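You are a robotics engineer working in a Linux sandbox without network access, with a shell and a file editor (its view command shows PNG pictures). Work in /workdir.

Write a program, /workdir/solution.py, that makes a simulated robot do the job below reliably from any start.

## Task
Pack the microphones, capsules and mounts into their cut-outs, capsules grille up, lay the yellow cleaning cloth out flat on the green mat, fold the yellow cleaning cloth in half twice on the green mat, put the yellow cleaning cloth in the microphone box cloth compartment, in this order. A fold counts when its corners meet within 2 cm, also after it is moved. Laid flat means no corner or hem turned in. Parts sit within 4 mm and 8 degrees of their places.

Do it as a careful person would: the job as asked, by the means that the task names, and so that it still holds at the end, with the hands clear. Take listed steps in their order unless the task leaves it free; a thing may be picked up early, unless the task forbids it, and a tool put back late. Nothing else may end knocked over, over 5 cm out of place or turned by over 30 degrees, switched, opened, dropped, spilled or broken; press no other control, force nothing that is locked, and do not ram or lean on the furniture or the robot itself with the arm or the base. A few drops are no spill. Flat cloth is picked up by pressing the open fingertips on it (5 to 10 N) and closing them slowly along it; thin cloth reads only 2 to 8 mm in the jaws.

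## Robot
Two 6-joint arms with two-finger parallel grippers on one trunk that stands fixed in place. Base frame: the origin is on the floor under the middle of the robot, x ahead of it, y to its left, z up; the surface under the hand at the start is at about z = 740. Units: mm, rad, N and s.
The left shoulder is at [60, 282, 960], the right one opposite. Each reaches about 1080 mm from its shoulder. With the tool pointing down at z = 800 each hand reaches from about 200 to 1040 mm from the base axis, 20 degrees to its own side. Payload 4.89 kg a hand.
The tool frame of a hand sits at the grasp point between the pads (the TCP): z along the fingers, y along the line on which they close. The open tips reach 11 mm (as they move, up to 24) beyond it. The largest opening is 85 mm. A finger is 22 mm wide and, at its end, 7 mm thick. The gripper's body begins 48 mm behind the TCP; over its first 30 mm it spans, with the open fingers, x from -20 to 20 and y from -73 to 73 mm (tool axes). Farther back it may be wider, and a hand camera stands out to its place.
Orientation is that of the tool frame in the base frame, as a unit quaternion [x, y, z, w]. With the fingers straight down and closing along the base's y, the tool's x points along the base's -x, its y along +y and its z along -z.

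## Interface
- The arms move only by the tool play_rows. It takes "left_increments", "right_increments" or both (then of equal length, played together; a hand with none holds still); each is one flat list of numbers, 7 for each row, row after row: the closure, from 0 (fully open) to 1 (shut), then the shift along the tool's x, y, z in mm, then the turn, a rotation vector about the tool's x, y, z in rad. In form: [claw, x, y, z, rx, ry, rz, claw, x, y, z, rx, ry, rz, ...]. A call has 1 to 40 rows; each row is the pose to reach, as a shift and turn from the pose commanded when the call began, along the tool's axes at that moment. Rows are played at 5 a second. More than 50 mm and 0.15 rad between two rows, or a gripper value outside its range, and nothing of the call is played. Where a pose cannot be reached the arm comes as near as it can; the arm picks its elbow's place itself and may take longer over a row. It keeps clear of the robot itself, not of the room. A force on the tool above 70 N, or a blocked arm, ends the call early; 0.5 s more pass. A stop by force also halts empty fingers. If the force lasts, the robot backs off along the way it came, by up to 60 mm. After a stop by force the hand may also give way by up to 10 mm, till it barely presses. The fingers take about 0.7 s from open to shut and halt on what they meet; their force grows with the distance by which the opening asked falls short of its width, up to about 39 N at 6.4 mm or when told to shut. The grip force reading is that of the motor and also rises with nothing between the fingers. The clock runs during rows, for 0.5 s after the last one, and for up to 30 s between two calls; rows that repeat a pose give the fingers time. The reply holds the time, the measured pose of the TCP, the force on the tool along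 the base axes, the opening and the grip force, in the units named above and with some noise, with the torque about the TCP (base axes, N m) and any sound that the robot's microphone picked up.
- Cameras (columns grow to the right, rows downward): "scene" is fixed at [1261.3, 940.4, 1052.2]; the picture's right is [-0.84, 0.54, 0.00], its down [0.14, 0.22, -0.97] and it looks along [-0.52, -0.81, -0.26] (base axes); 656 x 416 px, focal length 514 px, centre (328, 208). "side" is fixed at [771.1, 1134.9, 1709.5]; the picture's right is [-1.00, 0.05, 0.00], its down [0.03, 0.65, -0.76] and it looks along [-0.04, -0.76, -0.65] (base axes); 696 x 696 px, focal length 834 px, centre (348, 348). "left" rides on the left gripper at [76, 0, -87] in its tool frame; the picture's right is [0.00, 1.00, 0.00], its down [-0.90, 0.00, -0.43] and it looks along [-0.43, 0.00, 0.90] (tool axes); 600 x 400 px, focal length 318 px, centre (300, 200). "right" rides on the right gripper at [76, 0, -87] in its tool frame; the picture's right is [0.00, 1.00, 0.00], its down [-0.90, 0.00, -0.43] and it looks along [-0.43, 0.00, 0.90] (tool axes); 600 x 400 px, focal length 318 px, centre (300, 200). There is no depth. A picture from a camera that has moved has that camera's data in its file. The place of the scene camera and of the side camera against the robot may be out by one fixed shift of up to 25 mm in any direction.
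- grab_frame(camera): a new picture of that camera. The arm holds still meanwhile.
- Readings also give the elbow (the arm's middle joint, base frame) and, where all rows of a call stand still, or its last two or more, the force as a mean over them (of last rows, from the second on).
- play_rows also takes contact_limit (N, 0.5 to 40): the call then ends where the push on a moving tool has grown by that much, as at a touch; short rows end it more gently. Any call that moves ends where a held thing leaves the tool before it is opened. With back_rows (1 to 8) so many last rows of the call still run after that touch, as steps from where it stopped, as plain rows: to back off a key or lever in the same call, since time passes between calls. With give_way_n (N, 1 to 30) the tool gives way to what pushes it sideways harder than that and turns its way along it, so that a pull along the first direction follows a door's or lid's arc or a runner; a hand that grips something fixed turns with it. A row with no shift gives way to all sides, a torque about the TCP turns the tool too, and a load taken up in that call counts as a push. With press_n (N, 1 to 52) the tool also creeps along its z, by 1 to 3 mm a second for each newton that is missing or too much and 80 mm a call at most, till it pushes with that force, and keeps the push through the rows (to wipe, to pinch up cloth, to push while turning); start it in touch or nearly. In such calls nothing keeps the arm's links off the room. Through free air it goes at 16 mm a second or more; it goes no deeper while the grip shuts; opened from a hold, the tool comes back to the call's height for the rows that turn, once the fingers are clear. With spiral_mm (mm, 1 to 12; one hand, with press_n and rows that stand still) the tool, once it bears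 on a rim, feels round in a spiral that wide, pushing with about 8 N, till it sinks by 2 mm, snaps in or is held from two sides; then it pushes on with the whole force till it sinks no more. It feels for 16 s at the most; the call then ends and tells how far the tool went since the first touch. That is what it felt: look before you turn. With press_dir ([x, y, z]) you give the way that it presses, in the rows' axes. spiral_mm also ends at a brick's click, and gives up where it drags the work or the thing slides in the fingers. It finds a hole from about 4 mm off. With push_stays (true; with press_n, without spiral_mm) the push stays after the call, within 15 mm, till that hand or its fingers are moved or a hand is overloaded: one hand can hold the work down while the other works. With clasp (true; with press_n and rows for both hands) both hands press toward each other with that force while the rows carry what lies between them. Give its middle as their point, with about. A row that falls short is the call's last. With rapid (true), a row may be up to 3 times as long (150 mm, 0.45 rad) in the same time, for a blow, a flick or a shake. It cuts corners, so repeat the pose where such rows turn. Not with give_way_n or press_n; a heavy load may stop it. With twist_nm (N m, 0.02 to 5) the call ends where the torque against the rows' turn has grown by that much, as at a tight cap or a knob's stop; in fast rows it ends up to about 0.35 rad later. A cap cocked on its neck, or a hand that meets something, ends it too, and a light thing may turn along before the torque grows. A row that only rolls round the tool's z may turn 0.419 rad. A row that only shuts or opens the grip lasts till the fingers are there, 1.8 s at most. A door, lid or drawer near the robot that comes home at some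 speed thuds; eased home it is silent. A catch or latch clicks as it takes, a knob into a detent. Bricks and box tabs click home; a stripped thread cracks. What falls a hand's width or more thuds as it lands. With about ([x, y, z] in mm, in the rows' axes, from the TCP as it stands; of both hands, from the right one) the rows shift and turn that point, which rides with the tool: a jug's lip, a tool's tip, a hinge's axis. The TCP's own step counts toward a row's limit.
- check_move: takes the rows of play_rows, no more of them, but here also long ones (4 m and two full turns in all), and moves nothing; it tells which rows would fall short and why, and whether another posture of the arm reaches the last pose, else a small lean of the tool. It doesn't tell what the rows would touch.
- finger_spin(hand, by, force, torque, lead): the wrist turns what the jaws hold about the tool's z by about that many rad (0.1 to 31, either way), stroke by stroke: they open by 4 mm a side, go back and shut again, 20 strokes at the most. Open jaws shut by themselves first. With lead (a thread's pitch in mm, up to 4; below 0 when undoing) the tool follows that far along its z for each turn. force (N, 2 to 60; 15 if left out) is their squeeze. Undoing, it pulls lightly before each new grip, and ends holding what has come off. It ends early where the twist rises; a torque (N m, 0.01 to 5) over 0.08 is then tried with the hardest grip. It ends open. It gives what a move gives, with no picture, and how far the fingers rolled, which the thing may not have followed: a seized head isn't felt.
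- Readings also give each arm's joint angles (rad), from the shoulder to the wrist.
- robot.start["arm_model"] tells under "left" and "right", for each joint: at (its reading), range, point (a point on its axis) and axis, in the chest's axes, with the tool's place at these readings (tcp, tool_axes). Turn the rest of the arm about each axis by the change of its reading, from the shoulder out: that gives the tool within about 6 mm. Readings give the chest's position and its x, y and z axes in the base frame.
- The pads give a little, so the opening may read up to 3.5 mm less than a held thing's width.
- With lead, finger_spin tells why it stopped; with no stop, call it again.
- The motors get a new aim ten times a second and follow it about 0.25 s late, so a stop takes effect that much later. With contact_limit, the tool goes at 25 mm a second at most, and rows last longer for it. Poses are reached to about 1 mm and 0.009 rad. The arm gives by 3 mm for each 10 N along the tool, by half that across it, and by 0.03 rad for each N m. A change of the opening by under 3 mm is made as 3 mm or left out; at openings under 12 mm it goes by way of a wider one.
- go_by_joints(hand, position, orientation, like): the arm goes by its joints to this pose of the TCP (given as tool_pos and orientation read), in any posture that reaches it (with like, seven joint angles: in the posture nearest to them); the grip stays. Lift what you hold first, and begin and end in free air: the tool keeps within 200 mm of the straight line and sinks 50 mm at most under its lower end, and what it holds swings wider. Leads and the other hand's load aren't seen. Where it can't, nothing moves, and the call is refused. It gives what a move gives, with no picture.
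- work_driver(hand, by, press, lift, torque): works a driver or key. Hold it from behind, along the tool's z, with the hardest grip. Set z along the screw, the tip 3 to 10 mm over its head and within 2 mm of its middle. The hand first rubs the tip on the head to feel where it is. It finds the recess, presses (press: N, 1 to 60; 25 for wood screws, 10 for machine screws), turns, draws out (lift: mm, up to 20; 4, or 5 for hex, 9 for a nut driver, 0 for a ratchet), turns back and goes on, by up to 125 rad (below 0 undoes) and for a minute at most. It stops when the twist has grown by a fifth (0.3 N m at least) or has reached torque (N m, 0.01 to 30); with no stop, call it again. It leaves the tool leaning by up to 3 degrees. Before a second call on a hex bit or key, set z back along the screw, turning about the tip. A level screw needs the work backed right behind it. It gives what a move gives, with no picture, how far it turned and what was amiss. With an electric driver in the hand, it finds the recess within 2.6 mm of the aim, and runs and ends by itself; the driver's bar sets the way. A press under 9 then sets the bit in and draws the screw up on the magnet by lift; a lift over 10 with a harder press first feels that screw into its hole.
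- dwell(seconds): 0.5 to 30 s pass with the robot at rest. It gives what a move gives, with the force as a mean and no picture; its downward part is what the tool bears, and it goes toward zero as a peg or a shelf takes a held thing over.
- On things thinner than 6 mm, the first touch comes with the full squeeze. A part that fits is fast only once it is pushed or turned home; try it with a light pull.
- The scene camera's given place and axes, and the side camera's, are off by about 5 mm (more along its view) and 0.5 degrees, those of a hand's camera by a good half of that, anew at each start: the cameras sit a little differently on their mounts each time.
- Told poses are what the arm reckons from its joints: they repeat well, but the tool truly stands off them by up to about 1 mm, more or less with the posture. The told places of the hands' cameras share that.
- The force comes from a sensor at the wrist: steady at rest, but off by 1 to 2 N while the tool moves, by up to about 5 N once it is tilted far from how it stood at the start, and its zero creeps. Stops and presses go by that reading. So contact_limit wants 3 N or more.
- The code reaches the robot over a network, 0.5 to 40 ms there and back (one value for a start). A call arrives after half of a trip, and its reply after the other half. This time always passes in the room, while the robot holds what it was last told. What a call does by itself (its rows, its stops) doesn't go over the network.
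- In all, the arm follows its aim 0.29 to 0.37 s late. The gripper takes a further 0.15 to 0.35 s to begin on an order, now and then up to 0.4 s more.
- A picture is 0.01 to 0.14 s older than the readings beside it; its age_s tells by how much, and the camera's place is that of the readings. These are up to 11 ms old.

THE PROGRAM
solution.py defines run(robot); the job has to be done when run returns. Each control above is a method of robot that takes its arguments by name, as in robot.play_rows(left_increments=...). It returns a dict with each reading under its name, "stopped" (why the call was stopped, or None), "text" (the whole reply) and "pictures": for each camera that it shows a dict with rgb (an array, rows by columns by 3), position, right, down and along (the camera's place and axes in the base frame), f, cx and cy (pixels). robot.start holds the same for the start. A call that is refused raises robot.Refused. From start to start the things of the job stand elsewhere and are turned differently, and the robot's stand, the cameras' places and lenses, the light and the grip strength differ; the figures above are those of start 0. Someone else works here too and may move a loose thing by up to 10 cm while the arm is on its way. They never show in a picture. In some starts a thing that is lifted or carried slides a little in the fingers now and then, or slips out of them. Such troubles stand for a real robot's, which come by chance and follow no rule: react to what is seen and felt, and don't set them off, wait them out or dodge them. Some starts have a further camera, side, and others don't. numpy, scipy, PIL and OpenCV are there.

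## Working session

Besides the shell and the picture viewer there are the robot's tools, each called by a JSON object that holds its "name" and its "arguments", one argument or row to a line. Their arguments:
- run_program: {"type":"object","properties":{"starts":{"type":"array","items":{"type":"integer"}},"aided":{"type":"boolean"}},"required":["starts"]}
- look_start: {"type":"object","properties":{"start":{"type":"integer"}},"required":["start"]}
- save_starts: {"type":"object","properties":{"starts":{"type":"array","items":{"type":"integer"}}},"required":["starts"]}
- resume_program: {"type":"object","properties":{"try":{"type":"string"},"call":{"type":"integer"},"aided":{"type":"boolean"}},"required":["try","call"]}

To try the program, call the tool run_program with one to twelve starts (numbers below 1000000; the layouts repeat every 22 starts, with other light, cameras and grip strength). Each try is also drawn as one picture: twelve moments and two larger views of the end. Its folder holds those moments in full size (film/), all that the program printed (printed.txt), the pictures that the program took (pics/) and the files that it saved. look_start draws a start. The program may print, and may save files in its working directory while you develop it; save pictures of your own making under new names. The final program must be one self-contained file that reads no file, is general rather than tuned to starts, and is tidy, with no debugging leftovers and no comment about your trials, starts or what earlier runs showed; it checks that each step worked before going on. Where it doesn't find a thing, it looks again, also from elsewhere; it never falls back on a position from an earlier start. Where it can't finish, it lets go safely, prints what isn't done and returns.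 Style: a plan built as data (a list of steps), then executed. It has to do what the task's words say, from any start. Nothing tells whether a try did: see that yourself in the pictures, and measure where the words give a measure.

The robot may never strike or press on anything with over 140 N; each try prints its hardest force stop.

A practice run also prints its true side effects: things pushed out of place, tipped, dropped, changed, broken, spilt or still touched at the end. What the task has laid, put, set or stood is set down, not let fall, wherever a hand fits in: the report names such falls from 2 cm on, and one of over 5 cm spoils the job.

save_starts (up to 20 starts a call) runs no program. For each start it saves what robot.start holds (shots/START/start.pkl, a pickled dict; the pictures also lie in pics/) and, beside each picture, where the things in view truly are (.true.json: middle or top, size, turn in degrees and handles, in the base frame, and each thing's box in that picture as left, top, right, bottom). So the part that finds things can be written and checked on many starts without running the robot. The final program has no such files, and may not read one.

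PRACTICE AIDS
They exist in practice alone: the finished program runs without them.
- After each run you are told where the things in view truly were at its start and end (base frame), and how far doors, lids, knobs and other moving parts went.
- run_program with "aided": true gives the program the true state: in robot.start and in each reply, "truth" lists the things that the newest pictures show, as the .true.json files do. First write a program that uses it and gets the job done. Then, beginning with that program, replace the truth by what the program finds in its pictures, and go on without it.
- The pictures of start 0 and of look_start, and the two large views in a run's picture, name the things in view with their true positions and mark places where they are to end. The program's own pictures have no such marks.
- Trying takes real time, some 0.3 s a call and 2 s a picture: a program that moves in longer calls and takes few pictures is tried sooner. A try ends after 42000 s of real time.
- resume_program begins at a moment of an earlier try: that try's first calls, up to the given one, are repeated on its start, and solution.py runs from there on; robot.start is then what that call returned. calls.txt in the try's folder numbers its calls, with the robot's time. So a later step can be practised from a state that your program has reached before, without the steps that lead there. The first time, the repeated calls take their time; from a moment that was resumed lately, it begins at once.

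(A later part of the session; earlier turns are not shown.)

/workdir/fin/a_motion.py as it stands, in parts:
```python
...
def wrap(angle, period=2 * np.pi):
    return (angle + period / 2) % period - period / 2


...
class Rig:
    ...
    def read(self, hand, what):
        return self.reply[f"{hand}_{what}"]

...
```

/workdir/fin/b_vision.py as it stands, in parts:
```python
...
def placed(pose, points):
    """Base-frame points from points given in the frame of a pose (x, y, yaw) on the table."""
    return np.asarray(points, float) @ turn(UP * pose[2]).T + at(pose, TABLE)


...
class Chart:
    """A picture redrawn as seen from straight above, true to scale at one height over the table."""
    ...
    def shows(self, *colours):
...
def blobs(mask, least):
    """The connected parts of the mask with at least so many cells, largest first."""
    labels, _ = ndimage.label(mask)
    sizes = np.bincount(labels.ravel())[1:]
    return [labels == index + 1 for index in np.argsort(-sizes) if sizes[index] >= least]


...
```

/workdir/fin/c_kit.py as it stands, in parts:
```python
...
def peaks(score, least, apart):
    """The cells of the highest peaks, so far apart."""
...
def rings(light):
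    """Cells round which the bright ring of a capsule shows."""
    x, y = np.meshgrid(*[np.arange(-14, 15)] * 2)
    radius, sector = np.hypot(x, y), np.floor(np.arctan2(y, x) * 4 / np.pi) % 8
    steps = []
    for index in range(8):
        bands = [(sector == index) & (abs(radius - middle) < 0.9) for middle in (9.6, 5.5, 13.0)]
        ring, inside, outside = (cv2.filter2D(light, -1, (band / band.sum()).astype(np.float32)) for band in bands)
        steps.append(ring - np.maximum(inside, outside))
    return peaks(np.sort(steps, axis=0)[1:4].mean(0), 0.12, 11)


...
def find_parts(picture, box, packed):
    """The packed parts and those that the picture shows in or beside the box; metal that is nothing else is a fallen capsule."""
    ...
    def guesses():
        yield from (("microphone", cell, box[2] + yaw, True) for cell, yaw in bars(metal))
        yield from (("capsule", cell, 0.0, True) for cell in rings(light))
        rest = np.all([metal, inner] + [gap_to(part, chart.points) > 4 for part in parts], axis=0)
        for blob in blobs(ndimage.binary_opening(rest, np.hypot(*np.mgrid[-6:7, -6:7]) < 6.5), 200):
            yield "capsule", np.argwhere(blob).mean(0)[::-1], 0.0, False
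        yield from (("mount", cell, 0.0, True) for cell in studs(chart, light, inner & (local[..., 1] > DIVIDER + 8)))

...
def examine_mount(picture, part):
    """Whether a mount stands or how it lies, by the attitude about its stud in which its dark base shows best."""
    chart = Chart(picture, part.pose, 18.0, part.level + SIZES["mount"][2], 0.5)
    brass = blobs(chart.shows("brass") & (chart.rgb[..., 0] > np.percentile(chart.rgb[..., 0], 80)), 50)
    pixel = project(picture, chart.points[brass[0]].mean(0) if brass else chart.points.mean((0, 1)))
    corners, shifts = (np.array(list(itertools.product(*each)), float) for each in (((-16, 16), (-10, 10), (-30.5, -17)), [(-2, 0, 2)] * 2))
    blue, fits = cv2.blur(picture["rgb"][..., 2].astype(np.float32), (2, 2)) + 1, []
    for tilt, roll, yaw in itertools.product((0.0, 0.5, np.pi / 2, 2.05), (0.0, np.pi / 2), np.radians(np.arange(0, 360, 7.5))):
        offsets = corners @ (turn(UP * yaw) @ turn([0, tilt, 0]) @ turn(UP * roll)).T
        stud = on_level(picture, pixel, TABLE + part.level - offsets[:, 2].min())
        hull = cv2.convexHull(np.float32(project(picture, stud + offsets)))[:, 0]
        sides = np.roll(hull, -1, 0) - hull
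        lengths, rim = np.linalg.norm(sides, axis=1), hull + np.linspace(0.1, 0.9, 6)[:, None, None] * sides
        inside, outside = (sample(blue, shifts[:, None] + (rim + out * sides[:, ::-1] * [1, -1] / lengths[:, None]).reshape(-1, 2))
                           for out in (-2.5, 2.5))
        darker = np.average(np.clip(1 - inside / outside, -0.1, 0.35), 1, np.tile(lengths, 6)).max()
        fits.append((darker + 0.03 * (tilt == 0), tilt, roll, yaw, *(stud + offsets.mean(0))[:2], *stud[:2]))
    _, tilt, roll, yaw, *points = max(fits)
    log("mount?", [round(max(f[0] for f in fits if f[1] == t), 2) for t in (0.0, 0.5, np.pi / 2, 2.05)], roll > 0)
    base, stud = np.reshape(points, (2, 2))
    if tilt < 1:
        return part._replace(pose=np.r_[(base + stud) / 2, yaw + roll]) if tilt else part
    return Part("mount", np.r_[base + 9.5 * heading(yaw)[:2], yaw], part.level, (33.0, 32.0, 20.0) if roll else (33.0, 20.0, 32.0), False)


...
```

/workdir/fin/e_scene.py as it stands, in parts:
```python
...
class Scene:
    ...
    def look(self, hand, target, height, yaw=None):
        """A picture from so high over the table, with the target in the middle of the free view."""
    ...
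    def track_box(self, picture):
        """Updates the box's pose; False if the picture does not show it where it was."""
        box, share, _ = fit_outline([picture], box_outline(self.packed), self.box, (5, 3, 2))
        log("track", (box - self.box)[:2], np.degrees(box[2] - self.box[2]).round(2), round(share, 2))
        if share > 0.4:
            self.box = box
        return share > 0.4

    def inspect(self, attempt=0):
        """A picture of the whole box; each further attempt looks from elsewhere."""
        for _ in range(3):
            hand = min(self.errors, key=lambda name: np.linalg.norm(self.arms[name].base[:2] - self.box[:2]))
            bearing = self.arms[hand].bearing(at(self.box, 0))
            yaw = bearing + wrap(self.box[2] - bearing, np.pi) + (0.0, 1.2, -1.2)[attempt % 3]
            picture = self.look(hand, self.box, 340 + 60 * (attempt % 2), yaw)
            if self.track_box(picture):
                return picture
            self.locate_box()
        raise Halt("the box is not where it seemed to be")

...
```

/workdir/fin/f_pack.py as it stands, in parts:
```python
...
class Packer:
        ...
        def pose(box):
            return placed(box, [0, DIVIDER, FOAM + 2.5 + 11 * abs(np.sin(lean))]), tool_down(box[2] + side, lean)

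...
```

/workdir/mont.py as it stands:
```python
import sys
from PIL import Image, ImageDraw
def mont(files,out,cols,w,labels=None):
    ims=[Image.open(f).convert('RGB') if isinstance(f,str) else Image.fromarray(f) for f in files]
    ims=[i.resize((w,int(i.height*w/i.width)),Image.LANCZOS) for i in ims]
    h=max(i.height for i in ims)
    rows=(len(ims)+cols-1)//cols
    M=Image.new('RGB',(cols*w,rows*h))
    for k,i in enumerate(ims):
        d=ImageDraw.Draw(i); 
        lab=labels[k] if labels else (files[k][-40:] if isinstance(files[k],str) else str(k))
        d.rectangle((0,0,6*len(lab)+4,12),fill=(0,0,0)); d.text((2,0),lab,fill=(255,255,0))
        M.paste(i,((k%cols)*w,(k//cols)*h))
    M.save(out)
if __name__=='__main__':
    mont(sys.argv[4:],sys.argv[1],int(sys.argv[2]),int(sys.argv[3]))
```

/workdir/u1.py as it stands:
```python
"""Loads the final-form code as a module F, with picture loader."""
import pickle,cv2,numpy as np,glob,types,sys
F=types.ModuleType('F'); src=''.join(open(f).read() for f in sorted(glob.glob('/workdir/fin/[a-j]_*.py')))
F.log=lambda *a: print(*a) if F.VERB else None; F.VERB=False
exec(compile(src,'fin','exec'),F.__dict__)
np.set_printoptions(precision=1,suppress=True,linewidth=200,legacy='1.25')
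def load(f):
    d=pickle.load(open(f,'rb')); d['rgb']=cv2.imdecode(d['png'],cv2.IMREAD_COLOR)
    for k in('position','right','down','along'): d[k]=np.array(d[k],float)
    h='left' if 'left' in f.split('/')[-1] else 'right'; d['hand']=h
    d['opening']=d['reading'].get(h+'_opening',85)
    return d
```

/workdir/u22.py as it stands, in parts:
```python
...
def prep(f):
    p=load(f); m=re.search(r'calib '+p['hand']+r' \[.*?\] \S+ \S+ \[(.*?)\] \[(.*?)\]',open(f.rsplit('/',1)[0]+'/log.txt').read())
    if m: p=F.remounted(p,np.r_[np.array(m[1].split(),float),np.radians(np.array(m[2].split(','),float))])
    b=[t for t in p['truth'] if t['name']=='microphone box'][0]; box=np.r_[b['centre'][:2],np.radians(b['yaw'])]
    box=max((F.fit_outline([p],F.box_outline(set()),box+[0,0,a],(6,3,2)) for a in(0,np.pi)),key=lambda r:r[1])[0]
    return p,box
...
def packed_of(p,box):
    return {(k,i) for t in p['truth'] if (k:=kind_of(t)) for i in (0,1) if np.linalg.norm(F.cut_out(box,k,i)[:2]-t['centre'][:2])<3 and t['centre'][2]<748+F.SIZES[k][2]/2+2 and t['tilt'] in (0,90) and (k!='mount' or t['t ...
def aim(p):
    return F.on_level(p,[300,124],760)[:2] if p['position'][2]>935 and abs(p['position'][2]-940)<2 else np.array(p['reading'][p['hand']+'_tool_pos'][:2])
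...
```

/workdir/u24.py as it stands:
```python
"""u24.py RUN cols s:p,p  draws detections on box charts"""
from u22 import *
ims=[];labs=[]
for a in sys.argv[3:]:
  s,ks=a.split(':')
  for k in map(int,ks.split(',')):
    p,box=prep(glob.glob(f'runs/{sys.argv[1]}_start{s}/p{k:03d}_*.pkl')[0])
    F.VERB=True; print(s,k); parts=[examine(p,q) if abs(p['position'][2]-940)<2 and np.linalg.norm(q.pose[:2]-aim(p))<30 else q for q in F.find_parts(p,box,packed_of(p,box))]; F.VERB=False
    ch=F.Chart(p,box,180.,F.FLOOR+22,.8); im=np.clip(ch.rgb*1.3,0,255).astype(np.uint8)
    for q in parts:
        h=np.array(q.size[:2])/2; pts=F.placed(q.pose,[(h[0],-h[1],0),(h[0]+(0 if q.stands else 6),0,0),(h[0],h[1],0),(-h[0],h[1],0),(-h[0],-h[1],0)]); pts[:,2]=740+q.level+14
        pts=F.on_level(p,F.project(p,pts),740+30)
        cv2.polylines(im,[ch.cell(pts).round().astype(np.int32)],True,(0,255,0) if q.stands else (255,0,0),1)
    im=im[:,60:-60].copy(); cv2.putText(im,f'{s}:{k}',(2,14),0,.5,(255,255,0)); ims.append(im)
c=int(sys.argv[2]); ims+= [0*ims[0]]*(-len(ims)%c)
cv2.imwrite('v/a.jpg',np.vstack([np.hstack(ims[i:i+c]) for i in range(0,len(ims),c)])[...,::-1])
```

View /workdir/v/a.jpg

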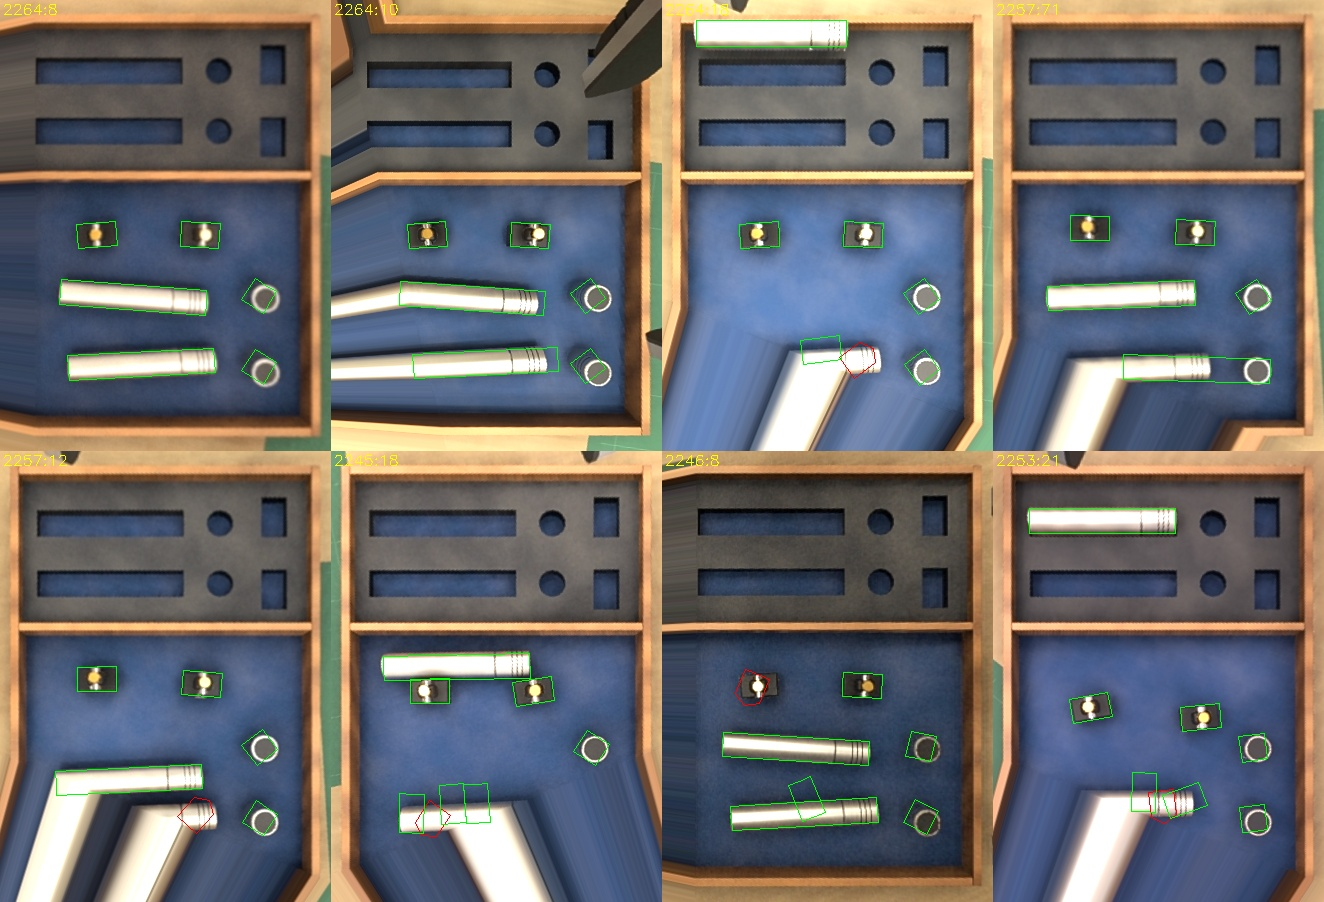

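View /workdir/v/b.jpg

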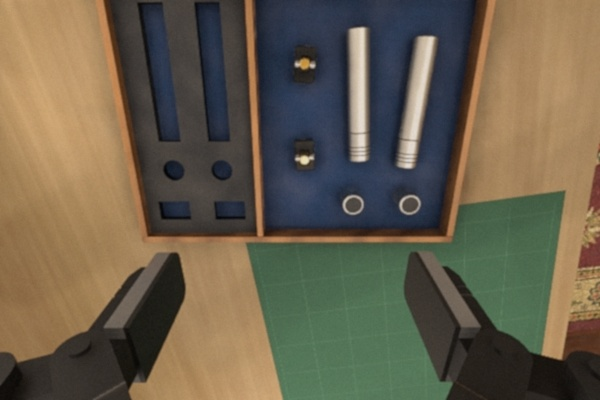

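```bash
cd /workdir; python3 - <<'E'
s=open('fin/e_scene.py').read()
old=s[s.index("            yaw = bearing + wrap(self.box[2] - bearing, np.pi) + (0.0, 1.2"):s.index("            if self.track_box(picture):\n                return picture")]
new='''            spot = placed(self.box, [0, (0, -70, 70)[attempt % 3], 0])
            picture = self.look(hand, spot, 375 + 40 * (attempt % 2), bearing + wrap(self.box[2] - bearing, np.pi))
'''
s=s.replace(old,new); open('fin/e_scene.py','w').write(s)
E
OMP_NUM_THREADS=1 python3 u24.py 042 4 2245:60,75 2264:66,74,52,34 2253:49 2250:45; cat u27.py
```

```text
2245 60
mount? [0.21, 0.23, 0.09, 0.17] True
2245 75
mount? [0.21, 0.23, 0.1, 0.19] True
2264 66
mount? [0.17, 0.2, 0.1, 0.12] False
2264 74
mount? [0.17, 0.19, 0.11, 0.14] False
2264 52
mount? [0.15, 0.2, 0.2, 0.23] False
2264 34
2253 49
2250 45
"""crops of pictures round a true part: u27.py RUN cols name s:p,p"""
from u22 import *
ims=[]
for a in sys.argv[4:]:
  s,ks=a.split(':')
  for k in map(int,ks.split(',')):
    p,box=prep(glob.glob(f'runs/{sys.argv[1]}_start{s}/p{k:03d}_*.pkl')[0])
    T=[t for t in p['truth'] if sys.argv[3] in t['name']]; aim=F.on_level(p,[300,124],760)
    t=min(T,key=lambda t:np.linalg.norm(np.array(t['centre'][:2])-aim[:2])); c=F.project(p,np.array(t['centre'],float)).round().astype(int)
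    parts=F.find_parts(p,box,packed_of(p,box)); im=cv2.resize(np.clip(p['rgb']*1.3,0,255).astype(np.uint8),None,fx=2.5,fy=2.5,interpolation=cv2.INTER_CUBIC)
    for q in parts:
        cv2.circle(im,tuple(((F.project(p,F.at(q.pose,740+q.level+q.size[2]))+.5)*2.5).round().astype(int).tolist()),3,{'mo':(0,255,0),'ca':(255,0,0),'mi':(0,255,255)}[q.kind[:2]],-1)
    im=cv2.getRectSubPix(im,(250,250),tuple(map(float,c*2.5))); cv2.putText(im,f'{s}:{k} t{t["tilt"]}',(2,14),0,.5,(255,255,0)); ims.append(im)
c=int(sys.argv[2]); ims+= [0*ims[0]]*(-len(ims)%c)
cv2.imwrite('v/a.jpg',np.vstack([np.hstack(ims[i:i+c]) for i in range(0,len(ims),c)])[...,::-1])
```

View /workdir/v/a.jpg

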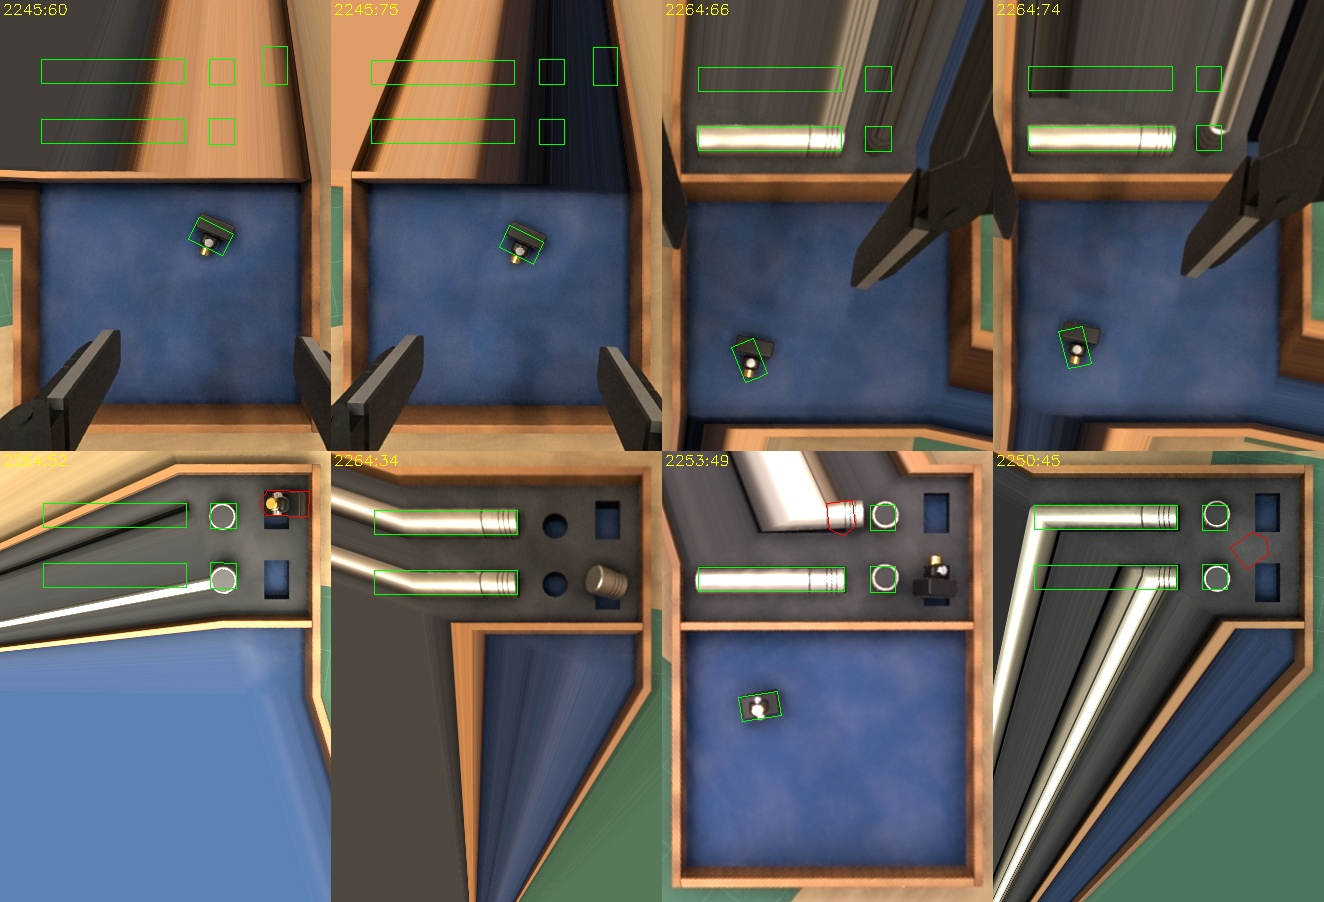

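```bash
cd /workdir; cat > u29.py <<'E'
from u22 import *
ims=[]
for a in sys.argv[2:]:
  s,ks=a.split(':')
  for k in map(int,ks.split(',')):
    p,box=prep(glob.glob(f'runs/{sys.argv[1]}_start{s}/p{k:03d}_*.pkl')[0])
    parts=[q for q in F.find_parts(p,box,packed_of(p,box)) if q.kind=='mount']; part=min(parts,key=lambda q:np.linalg.norm(q.pose[:2]-aim(p)))
    chart = F.Chart(p, part.pose, 18.0, part.level + 33, 0.5)
    m=chart.shows("brass"); m2=m& (chart.rgb[..., 0] > np.percentile(chart.rgb[..., 0], 80)); print(s,k,[b.sum() for b in F.blobs(m,5)],[b.sum() for b in F.blobs(m2,5)])
    ims.append(cv2.resize(np.vstack([np.uint8(np.clip(chart.rgb*1.3,0,255)),np.uint8(np.dstack([m,m2,m2])*255)]),None,fx=3,fy=3))
cv2.imwrite('v/a.jpg',np.hstack(ims)[...,::-1])
E
OMP_NUM_THREADS=1 python3 u29.py 042 2245:60,75 2264:66,74,52
```

```text
2245 60 [84] [43, 36]
2245 75 [88] [46, 35]
2264 66 [90] [47, 30]
2264 74 [82] [41, 30]
2264 52 [265] [217]
```

View /workdir/v/a.jpg

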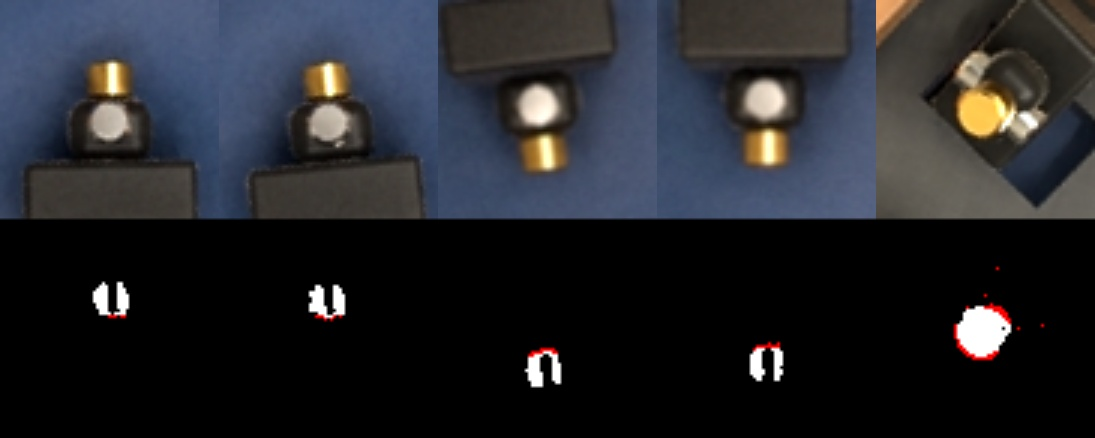

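```bash
cd /workdir; python3 - <<'E'
s=open('fin/c_kit.py').read()
s=s.replace('''    brass = blobs(chart.shows("brass") & (chart.rgb[..., 0] > np.percentile(chart.rgb[..., 0], 80)), 50)
''','''    brass = chart.shows("brass") & (chart.rgb[..., 0] > np.percentile(chart.rgb[..., 0], 80))
    brass = blobs(ndimage.binary_closing(brass, np.ones((5, 5))), 50)
''')
s=s.replace('''        yield from (("capsule", cell, 0.0, True) for cell in rings(light))''','''        yield from (("capsule", cell, 0.0, True) for cell in peaks(rings(light) * np.where(inner, 2.5, 1.0), 0.3, 11))''')
s=s.replace('''    """Cells round which the bright ring of a capsule shows."""''','''    """For each cell, how clearly the bright ring of a capsule shows round it."""''')
s=s.replace("    return peaks(np.sort(steps, axis=0)[1:4].mean(0), 0.12, 11)","    return np.sort(steps, axis=0)[1:4].mean(0)")
open('fin/c_kit.py','w').write(s)
E
OMP_NUM_THREADS=1 python3 u24.py 042 4 2245:60,75 2264:66,74,52; ls runs | sed 's/_start.*//' | uniq -c | tail -12; (time OMP_NUM_THREADS=1 python3 u22.py 041) 2>&1 | tail -70
```

```text
2245 60
mount? [0.16, 0.21, 0.21, 0.25] True
2245 75
mount? [0.16, 0.19, 0.2, 0.25] True
2264 66
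mount? [0.15, 0.13, 0.25, 0.29] True
2264 74
mount? [0.15, 0.13, 0.26, 0.29] True
2264 52
mount? [0.15, 0.19, 0.2, 0.23] False
      1 031
      1 032
     12 033
     12 034
      1 035
      1 036
      1 037
      1 038
     12 039
      1 040
     10 041
     12 042
2223:8 FALSE mou [9.0, 100.0] True
2223:13c OK cap [45, -82, 28] t88 d8
2223:21c FALSE mou [-27.0, 10.0] True; FALSE mou [-45.0, 10.0] True
2225:13c OK cap [106, 3, 18] t90 d6; FALSE mou [107.0, -12.0] True
2225:17 OK mic [-42, -78, 24] t85 d5; MISS mou [78, -66, 34] t0
2225:20 FALSE cap [62.0, -110.0] False
2225:21c FALSE mou [-10.0, -4.0] True
2226:15 MISS mou [75, 18, 20] t121
2226:16c MISS mou [75, 18, 20] t121
2226:20 FALSE mou [-26.0, 9.0] True
2226:21c OK mic [-40, 8, 30] t101 d7; FALSE mou [-14.0, 12.0] True
2228:9 FALSE mic [18.0, 186.0] True; FALSE mic [78.0, 275.0] True
2228:11 MISS mou [30, -6, 24] t0
2228:21c OK mic [60, 107, 28] t90 d5
2230:15 OK mou [57, -59, 40] t19 d7
2230:17 OK mou [57, -60, 40] t19 d6
2230:18 MISS mou [45, -72, 34] t0
2231:10c OK mic [-34, -14, 33] t104 d16
2231:18 OK cap [90, -66, 24] t119 d7; OK mou [46, -78, 30] t31 d6
2231:20 OK cap [89, -66, 24] t119 d7
2231:23 OK cap [89, -67, 24] t119 d6; OK mou [45, -78, 30] t31 d7
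2231:24 OK cap [89, -66, 24] t119 d8; FALSE cap [23.0, -127.0] False
2233:10c FALSE mou [-6.0, 74.0] True
2233:11 FALSE cap [-43.0, 145.0] False
2233:12 FALSE cap [66.0, -103.0] False
2233:17 MISS mou [67, 8, 24] t90
2233:22 OK mou [5, -80, 30] t29 d8; FALSE mou [26.0, 121.0] True; FALSE mou [-19.0, 137.0] True
2233:23c OK mic [-38, -71, 28] t90 d8
2235:9 OK mic [-37, -23, 34] t106 d6
2235:10c OK mic [-37, -23, 34] t106 d11
2235:20 MISS mou [0, 0, 18] t90
2235:21 OK mou [86, -124, 34] t0 d6
2235:23 MISS mou [0, 1, 18] t90
2238:11 FALSE cap [-103.0, -89.0] False
2238:17 FALSE cap [-101.0, -90.0] False
2238:23 MISS mou [34, -78, 34] t0
2238:25c FALSE mou [-68.0, 31.0] True
2239:12 FALSE mou [77.0, 10.0] True
2239:13c FALSE mou [77.0, 8.0] True
2239:15 FALSE mou [78.0, 9.0] True
2239:21 MISS mou [10, -61, 40] t22
2239:22c MISS mou [9, -60, 40] t22
Counter({'n': 667, 'FALSE': 31, 'OK': 25, 'MISS': 21})

real	1m0.977s
user	1m58.945s
sys	0m0.643s
```

```bash
cd /workdir; ls runs/039_start*/ | head -5; sed -i 's/if int(f.split(.\/p.)\[-1\]\[:3\])>=8\]/if 8<=int(f.split("\/p")[-1][:3])<=(int(sys.argv[2]) if len(sys.argv)>2 else 999)]/' u22.py; grep -n "fs=" u22.py; (time OMP_NUM_THREADS=1 python3 u22.py 039 30) 2>&1 | tail -40
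```

```text
runs/039_start2200/:
calls.txt
film
film.png
log.txt
44:    fs=[f for f in sorted(glob.glob(f'runs/{sys.argv[1]}_start*/p*.pkl')) if 8<=int(f.split("/p")[-1][:3])<=(int(sys.argv[2]) if len(sys.argv)>2 else 999)]
2200:19c FALSE mou [2.0, 126.0] True
2201:12 FALSE mou [9.0, 105.0] True
2202:12 FALSE mou [-0.0, 104.0] True; FALSE mou [-40.0, 109.0] True
2204:14 FALSE cap [-70.0, 150.0] False; FALSE mou [-47.0, 139.0] True
2204:15 FALSE mou [-71.0, 141.0] True; FALSE mou [-16.0, 139.0] True
2204:17 FALSE mou [-51.0, 138.0] True; FALSE mou [-24.0, 137.0] True
2204:20 FALSE mou [-30.0, 131.0] True
2204:28 FALSE mou [18.0, 137.0] True
2204:30 FALSE mou [8.0, 136.0] True
2207:12 FALSE mou [9.0, 100.0] True
2214:12 FALSE mou [-23.0, 105.0] True
2219:12 FALSE mou [-53.0, 106.0] True; FALSE mou [-21.0, 104.0] True
2219:19c FALSE mou [-14.0, 114.0] True
2219:23c FALSE cap [76.0, -102.0] False
2220:10 OK mic [-26, 59, 18] t90 d6; OK mic [-18, 114, 18] t90 d17
2220:12 FALSE mou [25.0, 43.0] True
Counter({'n': 664, 'FALSE': 25, 'OK': 2})

real	1m41.713s
user	3m16.030s
sys	0m2.876s
```

```bash
cd /workdir; cat fin/g_hands.py fin/h_flatten.py
```

```text
# ---------------------------------------------------------------- pinching and carrying the cloth

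LAYER = 2.0                       # the cloth's thickness
RIGHT_HEM = -180.0                # the mat's y at which the cloth's right side is to lie
GATHERED = 8.0                    # the opening down to which the fingers close under a press
FIRM = 12.0                       # the least grip force of fingers that are truly shut

Hold = namedtuple("Hold", "spot line width cost", defaults=[0.0])       # a pinch; its closing line points to the outer finger
Grip = namedtuple("Grip", "hold tip axes twist last_axes")


def shortening(opening):
    """By how much the open fingers are shorter than the shut ones."""
    return 56.7 - np.sqrt(57.0 ** 2 - (opening / 2 - 6.0) ** 2)


def edge_drop(axes, opening=0.0):
    """How far the lowest edge of the fingers lies under the point between their tips."""
    return 11 * abs(axes[2, 0]) + (7 + opening / 2) * abs(axes[2, 1]) - shortening(opening)


def tilted(axes, toward, angle):
    """The axes with the hand's body tipped toward this direction."""
    return turn(np.cross(UP, toward) * angle) @ axes


def descent(end, way, length, run_up):
    """Points along which a hanging cloth is drawn down, so that its lower edge is swept back and it lies without slack."""
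    return [end - way * back + UP * up for back, up in ((length + run_up, length + 12), (length - 25, length - 38), (30, 24), (0, 0))]


def arcs(starts, goals, twist):
    """For each hand (point, turn made) on the way to its goal, while the pair turns about its middle."""
    first, last = (np.mean(list(points.values()), 0) for points in (starts, goals))
    shares = np.linspace(0.0, 1.0, 2 + int(abs(twist) / 0.3) * (len(starts) - 1))[:-1]
    return {hand: [((1 - share) * (first + turn(UP * share * twist) @ (starts[hand] - first))
                    + share * (last + turn(UP * (share - 1) * twist) @ (goals[hand] - last)), turn(UP * share * twist))
                   for share in shares] for hand in starts}


class ClothHands:
    """Pinches the cloth, carries it and lets it go, with one hand or both."""

    def __init__(self, scene):
        self.scene, self.rig, self.arms = scene, scene.rig, scene.arms

    def mat_axis(self, quarters=0):
        return heading(self.scene.mat[2] + quarters * np.pi / 2)

    def front(self):
        """The mat's x at which the cloth's near side is to lie."""
        return next((x for x in np.arange(-166, -110, 8.0)
                     if self.arms["left"].reaches(self.scene.on_mat(x + 38, 60), tool_down(0), 40)), -110.0)

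    def may_pinch(self, spot):
        box = self.scene.box
        return (clearance(spot, box, BOX_HALF) > 30 and within(self.scene.mat, spot)[0] > self.scene.edge + 24
                or clearance(spot, compartment_of(box), COMPARTMENT_HALF) < -40)

    def run_up(self, ends, way, length):
        """The longest run-up for a descent that the hands can reach."""
        for run_up in (75, 60, 45, 35, 25):
            starts = {hand: descent(end, way, length, run_up)[0] + 15 * heading(self.arms[hand].bearing(end)) for hand, end in ends.items()}
            if all(self.arms[hand].reaches(start, self.arms[hand].stretched(start, tool_down(0.0))) for hand, start in starts.items()):
                return run_up
        return 15

    def options(self, hand, holds, twist, swing, course, dodges):
        """The ways in which this hand can take the cloth and bring it along, as (cost, grip, poses)."""
        arm = self.arms[hand]
        for hold, side, dodge in itertools.product(holds, (np.pi / 2, -np.pi / 2), dodges):
            yaw, spot = hold.line + side, at(hold.spot, TABLE + level_at(self.scene.box, hold.spot))
            lean = arm.upright(spot, yaw, dodge)
            if lean is None or not self.may_pinch(spot):
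                continue
            axes = tool_down(yaw, lean)
            last_axes = tool_down(yaw + twist, arm.upright(course[-1], yaw + twist, dodge, 0.36) or dodge)
            tip = spot + heading(yaw) * np.clip(60 * lean, -8, 8) + UP * edge_drop(axes, hold.width)
            carried = [(point, made @ axes) for point, made in swing] + [(point, last_axes) for point in course]
            poses = [(tip, axes, hold.width), (tip - heading(hold.line) * hold.width / 2, axes, 0.0)]
            poses += [(point, arm.stretched(point, attitude), 0.0) for point, attitude in carried]
            rolls = np.array([arm.posture(*pose[:2])[1] for pose in poses])
            if all(arm.reaches(*pose[:2]) for pose in poses[:1] + poses[2:]) and (len(dodges) == 1 or abs(np.diff(rolls)).max() < 2.0):
                cost = hold.cost + 1.5 * abs(lean) + np.hypot(*poses[-1][1][2, :2]) + 0.05 * abs(rolls).max() + 0.2 * np.ptp(rolls)
                yield cost, Grip(hold, tip, axes, twist, last_axes), poses

    def plan(self, holds, twist, courses):
        """The best grips out of each hand's holds with which the cloth can be turned so far and follow the courses; or None."""
        swings = arcs({hand: own[0].spot + UP * 90 for hand, own in holds.items()}, {hand: own[0] for hand, own in courses.items()}, twist)
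        dodges = (0.0,) if len(holds) == 1 else (0.0, 0.15, -0.15, 0.3, -0.3, 0.45, -0.45)
        options = [list(self.options(hand, own, twist, swings[hand], courses[hand], dodges)) for hand, own in holds.items()]
        for choice in sorted(itertools.product(*options), key=lambda choice: sum(option[0] for option in choice)):
            grips, poses = ({hand: option[index] for hand, option in zip(holds, choice)} for index in (1, 2))
            if len(holds) == 1 or (self.rig.gap({hand: own[:2] for hand, own in poses.items()}) > 4 and self.rig.gap(poses) > 4
                                   and self.rig.gap(self.rig.rows(self.approach(grips, 1), 45.0)) > 4):
                return grips
        return None

    def approach(self, grips, layers):
        """The ways of the open fingertips to just over the cloth."""
        ways = {}
        for hand, grip in grips.items():
            now, tip = self.arms[hand].tip, grip.tip + UP * (LAYER * layers + 1)
            ways[hand] = [(tip + UP * rise, grip.axes, grip.hold.width) for rise in (70, 28, 9, 0)]
            ways[hand] = ways[hand][2:] if np.linalg.norm(now - tip) < 25 else [(at(now, max(now[2], TABLE + 60)),)] + ways[hand]
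        return ways

    def holds(self, hand, least=0.25):
        return self.arms[hand].opening == 0 and self.rig.read(hand, "opening") > least and self.rig.read(hand, "grip_force") > 1.5

    def shut(self, hands):
        """Shuts the fingers in a move of its own; those that halt without force are eased and shut again."""
        for attempt in range(3):
            if attempt:
                self.rig.move(**{hand: [(None, None, max(GATHERED, self.rig.read(hand, "opening") + 4))] for hand in hands})
            self.rig.move(**{hand: [(None, None, 0.0)] for hand in hands})
            hands = [hand for hand in hands if self.rig.read(hand, "grip_force") < FIRM]
            if not hands:
                return

    def pinch(self, grips, layers=1, slide=1.0, least=0.25):
        """Presses the open fingertips on the cloth and shuts them; with `slide` the inner finger keeps its place."""
        rig, missing = self.rig, grips
        for attempt in range(3):
            if rig.move(**self.approach(missing, layers)):
                break
            rows = {}
            for hand, (hold, _, axes, *_) in missing.items():
                out = axes[:, 1] * np.sign(axes[:, 1] @ heading(hold.line))
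                closing = list(np.linspace(hold.width, GATHERED, 6)) + [GATHERED]
                rows[hand] = [(self.arms[hand].tip - slide * out * (hold.width - opening) / 2, axes, opening)
                              for opening in [hold.width] * 4 + closing]
            rig.play(rows, press_n=8 + attempt)
            self.shut(missing)
            rig.move(step=8, hold=1, **{hand: [(self.arms[hand].tip + UP * 14,)] for hand in missing})
            log("PINCH", attempt, layers, {hand: (rig.read(hand, "opening"), rig.read(hand, "grip_force"), round(57 * np.hypot(*grips[hand].axes[2, :2]))) for hand in missing})
            for hand in missing:
                self.arms[hand].sync(rig.reply)
            missing = {hand: grip._replace(hold=grip.hold._replace(width=grip.hold.width + 4),
                                           tip=grip.tip - 4 * slide * heading(grip.hold.line))
                       for hand, grip in missing.items() if not self.holds(hand, least)}
            if not missing:
                return True
            rig.move(**{hand: [(None, None, 36.0)] for hand in missing})
        self.set_down()
        return False

    def low(self, hand, point, axes, opening=0.0):
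        """The pose in which the lowest edge of the fingers is as high as this point."""
        axes = self.arms[hand].stretched(point, axes)
        return point + UP * edge_drop(axes, opening), axes, opening

    def raised(self, hand):
        tip = self.arms[hand].tip
        return (at(tip, max(tip[2], TABLE + 100)),)

    def follow(self, ways, step):
        """Moves the pinched cloth along the ways; if it is lost, sets down what is left."""
        stopped = self.rig.move(step=step, hold=1, **ways)
        if stopped or not all(map(self.holds, ways)):
            log("LOST", stopped, [self.rig.read(hand, "opening") for hand in ways])
            self.set_down()
            return False
        return True

    def hoist(self, grips, goals, height, step):
        """Lifts the cloth straight up to this height and swings it to the goals."""
        twist = next(iter(grips.values())).twist
        swings = arcs({hand: at(self.arms[hand].tip, TABLE + height) for hand in grips}, goals, twist)
        return self.follow({hand: [(point, made @ grip.axes) for point, made in swings[hand]] + [(goals[hand], grip.last_axes)]
                            for hand, grip in grips.items()}, step)

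    def carry(self, grips, courses, step):
        return self.follow({hand: [self.low(hand, point, grips[hand].last_axes) for point in course]
                            for hand, course in courses.items()}, step)

    def sweep(self, grips, ends, length):
        """Lets go, and brushes the pinched ridge down and outward with the inner finger."""
        ways = {}
        for hand, grip in grips.items():
            out = heading(grip.hold.line + grip.twist)
            ways[hand] = [self.low(hand, ends[hand] + out * share * length, grip.last_axes, 16.0)
                          for share in (0, 0, 0, 0, 0.15, 0.3, 0.5, 0.75, 1)]
            ways[hand] += [(ways[hand][-1][0] + UP * rise,) for rise in (10, 35, 75)]
        if self.rig.move(**ways):
            self.set_down()

    def unpinch(self, grips):
        """Opens under a light press, the inner finger at rest, so that the outer one draws the pinched ridge flat."""
        rows = {}
        for hand, grip in grips.items():
            arm, out, wide = self.arms[hand], heading(grip.hold.line + grip.twist), grip.hold.width + 24
            rows[hand] = [(arm.tip + out * opening / 2 + UP * (edge_drop(arm.axes, opening) - edge_drop(arm.axes)), arm.axes, opening)
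                          for opening in [0, 0, 0, 6, 12, 12, *np.arange(18, wide, 6), wide, wide]]
        self.rig.play(rows, press_n=4)
        self.rig.move(step=20, **{hand: [(self.arms[hand].tip + UP * 10,), (self.arms[hand].tip + UP * 70,)] for hand in grips})

    def set_down(self):
        """Lets go and lifts the hands clear; a cloth that hangs from them is first drawn down on the mat."""
        scene, rig = self.scene, self.rig
        depths = {hand: within(scene.mat, arm.tip)[0] - scene.edge for hand, arm in self.arms.items() if self.holds(hand)}
        holder = next((hand for hand, depth in depths.items() if depth < 44 or self.arms[hand].tip[2] > TABLE + 60), None)
        if holder and min(depths.values()) < 150:
            inward = (150 - min(depths.values())) * self.mat_axis()
            rig.move(step=25, **{hand: [self.raised(hand), (self.raised(hand)[0] + inward,)] for hand in HANDS})
        free = [hand for hand in HANDS if hand != holder]
        rig.move(**{hand: [(None, None, max(self.arms[hand].opening, 30.0))] for hand in free})
        rig.move(**{hand: [self.raised(hand)] for hand in free})
        if holder:
            arm, end = self.arms[holder], scene.on_mat(self.front() + 60, RIGHT_HEM + 45, LAYER + 4)
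            scene.travel(holder, at(arm.tip, TABLE + 380), arm.axes, 0.0)
            if rig.move(step=35, **{holder: [self.low(holder, point, arm.axes) for point in descent(end, -self.mat_axis(), 280, 20)]}):
                rig.move(step=5, options={"contact_limit": 5}, **{holder: [(at(arm.tip, TABLE + 30),)]})
            rig.move(**{holder: [(None, None, 30.0)]})
            rig.move(**{holder: [self.raised(holder)]})
            scene.cloth = scene.on_mat(0, -120)


# ---------------------------------------------------------------- laying the cloth flat

PINCH_WIDTH = 32.0
MOST_SPREADS = 60                 # over the whole job


def holds_at(corner, wish):
    """Pinches with both fingertips on this tip of the outline; best is a closing line turned by `wish` from its middle."""
    half, holds = np.clip(corner.angle / 2, 0.55, 0.95), []
    normals = np.array([heading(angle_of(corner.out) + sign * (np.pi / 2 - half)) for sign in (1, -1)])
    for swing in np.radians([-45, -22, 0, 22, 45]):
        line = angle_of(corner.out) + swing
        insets = (PINCH_WIDTH / 2 + 7) * abs(normals @ heading(line)) + 11 * abs(normals @ heading(line + np.pi / 2)) + 3
        spot = corner.point[:2] - np.linalg.solve(normals[:, :2], insets)
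        holds.append(Hold(at(spot, TABLE), line, PINCH_WIDTH, 0.6 * abs(swing - wish)))
    return sorted(holds, key=lambda hold: hold.cost)


def inset(corner, hold, twist):
    """From the tip to the finger that stays, when both are turned so far."""
    return turn(UP * twist) @ at(hold.spot - hold.width / 2 * heading(hold.line) - corner.point, 0)


class Flattener(ClothHands):
    """Hangs the cloth from two corners and draws it down on the mat, again and again till it lies flat."""

    def __init__(self, scene):
        super().__init__(scene)
        self.random = np.random.default_rng(0)
        self.areas = []           # the share of the cloth that lay open, before each move
        self.laid = []            # where the held tips were let go, and how sure it was that they are corners
        self.trail = None         # the way in which the cloth trailed behind the hands
        self.turned = True        # whether the last move turned the cloth
        self.combed = False       # whether it drew the cloth over the table's edge
        self.accepted = None      # the number of moves after which it last lay flat

    def flatten(self):
        while len(self.areas) < MOST_SPREADS:
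            outline = self.scene.see_cloth()
            if self.lies_flat(outline) and self.accepted != len(self.areas):
                self.laid, self.trail, self.accepted = [], None, len(self.areas)
                return
            self.areas.append(area_of(outline) / SIDE ** 2)
            moves = self.finishing_moves(outline) + self.opening_moves(outline)
            self.laid, self.trail = [], None
            if not any(move() for _, move in sorted(moves, key=lambda entry: -entry[0])[:40]):
                self.fetch(outline)
        raise Halt("the cloth does not come to lie flat")

    def lies_flat(self, outline):
        """Whether the outline is the full square with all its corners, on the mat and placed for folding."""
        if area_of(outline) < 0.99 * SIDE ** 2:
            return False
        square = quadrangle(outline, self.scene.mat)
        points = within(self.scene.mat, [corner.point for corner in square])[:, :2]
        blunt = np.interp(len(self.areas), (18, 36), (9.5, 12.0))
        return (all(SIDE - 9 < corner.lengths[0] < SIDE + 20 and abs(corner.angle - np.pi / 2) < 0.09 and corner.gap < blunt for corner in square)
                and (abs(points) < np.add(MAT_HALF, 8)).all() and points[:2, 1].mean() < RIGHT_HEM + 25)

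    def finishing_moves(self, outline):
        """For a cloth that is nearly open: spreads by one of its sides that comb out the worse corners, as (worth, move)."""
        if self.areas[-1] < 0.75:
            return []
        square = quadrangle(outline, self.scene.mat)
        flaws = [max(corner.gap - 8, 0) for corner in square]
        if self.areas[-1] < 0.85 and max(flaws) > 20:
            return []
        near_right, far_right, far_left, near_left = (
            corner._replace(point=corner.point - max(corner.gap - 5, 0) * corner.out) for corner in square)
        again = self.turned and flaws[0] > flaws[2] + 0.3 * flaws[1]
        back = self.combed and flaws[1] > 10 and flaws[0] + flaws[3] < 3
        sides = [(7 + 4 * again, far_left, far_right, 1), (9, far_right, near_right, 1),
                 (6 + 6 * back, near_left, near_right, -1), (5, near_right, far_right, -1)]
        return [(worth, partial(self.spread, left, right, sense)) for worth, left, right, sense in sides
                if abs(np.linalg.norm(left.point - right.point) - SIDE) < 70]

    def sureness(self, corner, outline):
        """From 0 to 1: how sure it is that this tip is a corner: by its looks, now or when it was taken, or as it hung lowest."""
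        signs = [trueness(corner)] + [0.7 * was for point, was in self.laid if np.linalg.norm((point - corner.point)[:2]) < 30]
        if self.trail is not None and corner.angle < 2.6:
            signs.append(0.45 * np.exp(-(((outline - corner.point) @ self.trail).max() / 50) ** 2))
        return max(signs)

    def opening_moves(self, outline):
        """Draws by one tip and spreads by two, as (worth, move); worth most are sure corners with a straight hem between them."""
        corners, moves = corners_of(outline), []
        stuck = len(self.areas) % 4 == 0 and max(self.areas[-4:]) < 0.6
        for corner in corners:
            sure = self.sureness(corner, outline)
            moves.append((sure - 0.3 + 2 * stuck + 0.2 * self.random.random(), partial(self.draw, corner)))
            ahead = np.roll(outline, -np.linalg.norm(outline - corner.point, axis=1).argmin(), 0)
            for sense, path in ((-1, ahead[::-1]), (1, ahead)):
                for other in corners * (sense < 0) + [edge_point(path, 200.0, sense)]:
                    chord = other.point - corner.point
                    edge = path[:np.linalg.norm(path - other.point, axis=1).argmin() + 1]
                    length, inward = np.linalg.norm(chord), sense * np.cross(UP, unit(chord))
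                    if not 130 < length < SIDE + 20 or np.mean((outline - corner.point) @ inward > 0) < 0.6:
                        continue
                    straight = np.exp(-(abs((edge - corner.point) @ inward).max() / 14) ** 2)
                    again = sum(np.linalg.norm((point - tip.point)[:2]) < 50 for point, _ in self.laid for tip in (corner, other)) > 1
                    worth = (sure + self.sureness(other, outline) + 0.3 * length / SIDE - 1.5 * again + 0.2 * self.random.random()
                             + 0.4 * straight * (length / SIDE + (length > SIDE - 30)))
                    first, second = (corner, other)[::sense]
                    moves += [(worth, partial(self.spread, first, second, -1)), (worth + 0.05, partial(self.spread, second, first, 1))]
        return moves

    def fetch(self, outline):
        """Takes the cloth wherever a hand can, and draws it down on the mat."""
        inner = np.float32(outline[::4, :2])
        spots = [at(spot, TABLE) for spot in itertools.product(*map(np.arange, inner.min(0), inner.max(0), (12, 12)))
                 if cv2.pointPolygonTest(inner, tuple(map(float, spot)), True) > 16]
        for hand, arm in self.arms.items():
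            for spot in sorted(spots, key=lambda spot: np.linalg.norm(spot - arm.base) + 40 * self.random.random()):
                over = {hand: [spot + UP * 120]}
                grips = self.plan({hand: [Hold(spot, arm.bearing(spot) + np.pi / 2, 44.0)]}, 0.0, over)
                if grips:
                    log("FETCH", hand, within(self.scene.mat, spot)[:2])
                    if self.pinch(grips, 2, 0.0) and self.carry(grips, over, 25.0):
                        self.set_down()
                    return
        raise Halt("the cloth is out of reach")

    def draw(self, corner):
        """Draws the cloth out by this tip to the mat's right side, where both hands reach it; False if it can't be taken."""
        scene = self.scene
        goal, way = scene.on_mat(self.front() + 230, RIGHT_HEM - 12, LAYER + 1), heading(scene.mat[2] - 1.25)
        along = at(goal - corner.point, 0)
        dragged = np.linalg.norm(along) > 80 and unit(along) @ corner.out > 0.2 and unit(along) @ way > 0.4
        holds, twist = holds_at(corner, 0.0), wrap(angle_of(way) - angle_of(corner.out))

        def courses(hold):
            end = goal + inset(corner, hold, twist)
            if dragged:
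                return {"left": [hold.spot + 0.25 * (end - hold.spot) + UP * 45, end - way * 30 + UP * 24, end]}
            return {"left": [at((hold.spot + scene.on_mat(-60, 0)) / 2, TABLE + 390)] + descent(end, way, 340, 25)}

        grips = self.plan({"left": holds}, twist, courses(holds[0]))
        if grips is None:
            return False
        log("DRAW", within(scene.mat, corner.point)[:2].round().tolist(), round(trueness(corner), 2), dragged)
        if self.pinch(grips) and self.carry(grips, courses(grips["left"].hold), 35.0):
            self.unpinch(grips)
            scene.cloth, self.laid, self.trail = (goal + scene.on_mat(-60, 150)) / 2, [(goal, trueness(corner))], -way
        self.turned, self.combed = True, False
        return True

    def spread(self, left, right, sense):
        """Hangs the cloth from these two tips, stretches it and draws it down flat; False if the hands can't take them.

        With sense -1 it is drawn toward the robot, with +1 away from it, over the table's edge, which combs it out.
        """
        scene, corners = self.scene, {"left": left, "right": right}
        way, aside, front = sense * self.mat_axis(), self.mat_axis(1), self.front()
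        twist = wrap(angle_of(aside) - angle_of(left.point - right.point))

        def courses(holds, span):
            insets = {hand: inset(corners[hand], holds[hand], twist) for hand in HANDS}
            back = {hand: np.clip(-way @ insets[hand], 10, 45) for hand in HANDS}
            y = RIGHT_HEM + np.clip(aside @ insets["right"], 25, 45)
            ends = {hand: scene.on_mat(front + SIDE / 2 + sense * (SIDE / 2 - back[hand]), y + span * (hand == "left"), LAYER + 1)
                    for hand in HANDS}
            length = SIDE - np.mean(list(back.values()))
            if sense > 0 and front < scene.edge + 64:
                edge = front + length - scene.edge + 6
                combing = [(edge - 120, length + 65), (edge + 40, length + 45), (edge + 40, 150), (edge - 25, 40), (30, 24), (0, 0)]
                return {hand: [end - way * short + UP * up for short, up in combing] for hand, end in ends.items()}
            run_up = self.run_up(ends, way, length)
            return {hand: [end - way * 200 + UP * (length + 65)] + descent(end, way, length, run_up) for hand, end in ends.items()}

        holds = {"left": holds_at(left, sense * np.pi / 4), "right": holds_at(right, -sense * np.pi / 4)}
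        span = np.clip(np.linalg.norm(left.point - right.point) - 90, 120, SIDE - 105)
        grips = self.plan(holds, twist, courses({hand: own[0] for hand, own in holds.items()}, span))
        if grips is None:
            return False
        log("SPREAD", sense, round(np.degrees(twist)), [(within(scene.mat, c.point)[:2].round().tolist(), round(trueness(c), 2), round(np.degrees(wrap(grips[h].hold.line - angle_of(c.out))))) for h, c in corners.items()])
        holds = {hand: grip.hold for hand, grip in grips.items()}
        self.turned, self.combed = abs(twist) > 0.6, sense > 0
        if not (self.pinch(grips) and self.hoist(grips, {hand: own[0] for hand, own in courses(holds, span).items()}, 100.0, 35.0)):
            return True
        self.rig.move(step=4, options={"contact_limit": 3}, left=[(courses(holds, SIDE - 45)["left"][0],)])
        for arm in self.arms.values():
            arm.sync(self.rig.reply)
        taut = courses(holds, aside @ (self.arms["left"].tip - self.arms["right"].tip) - 4)
        log("WIDTH", round(aside @ (self.arms["left"].tip - self.arms["right"].tip)), [self.rig.read(hand, "opening") for hand in HANDS])
        if not all(map(self.holds, HANDS)):
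            self.set_down()
        elif self.carry(grips, {hand: own[1:] for hand, own in taut.items()}, 30.0):
            self.unpinch(grips)
            self.laid = [(taut[hand][-1] - inset(corners[hand], holds[hand], twist), trueness(corners[hand])) for hand in HANDS]
            scene.cloth, self.trail = scene.on_mat(front + SIDE / 2, RIGHT_HEM + SIDE / 2), -way
        return True
```

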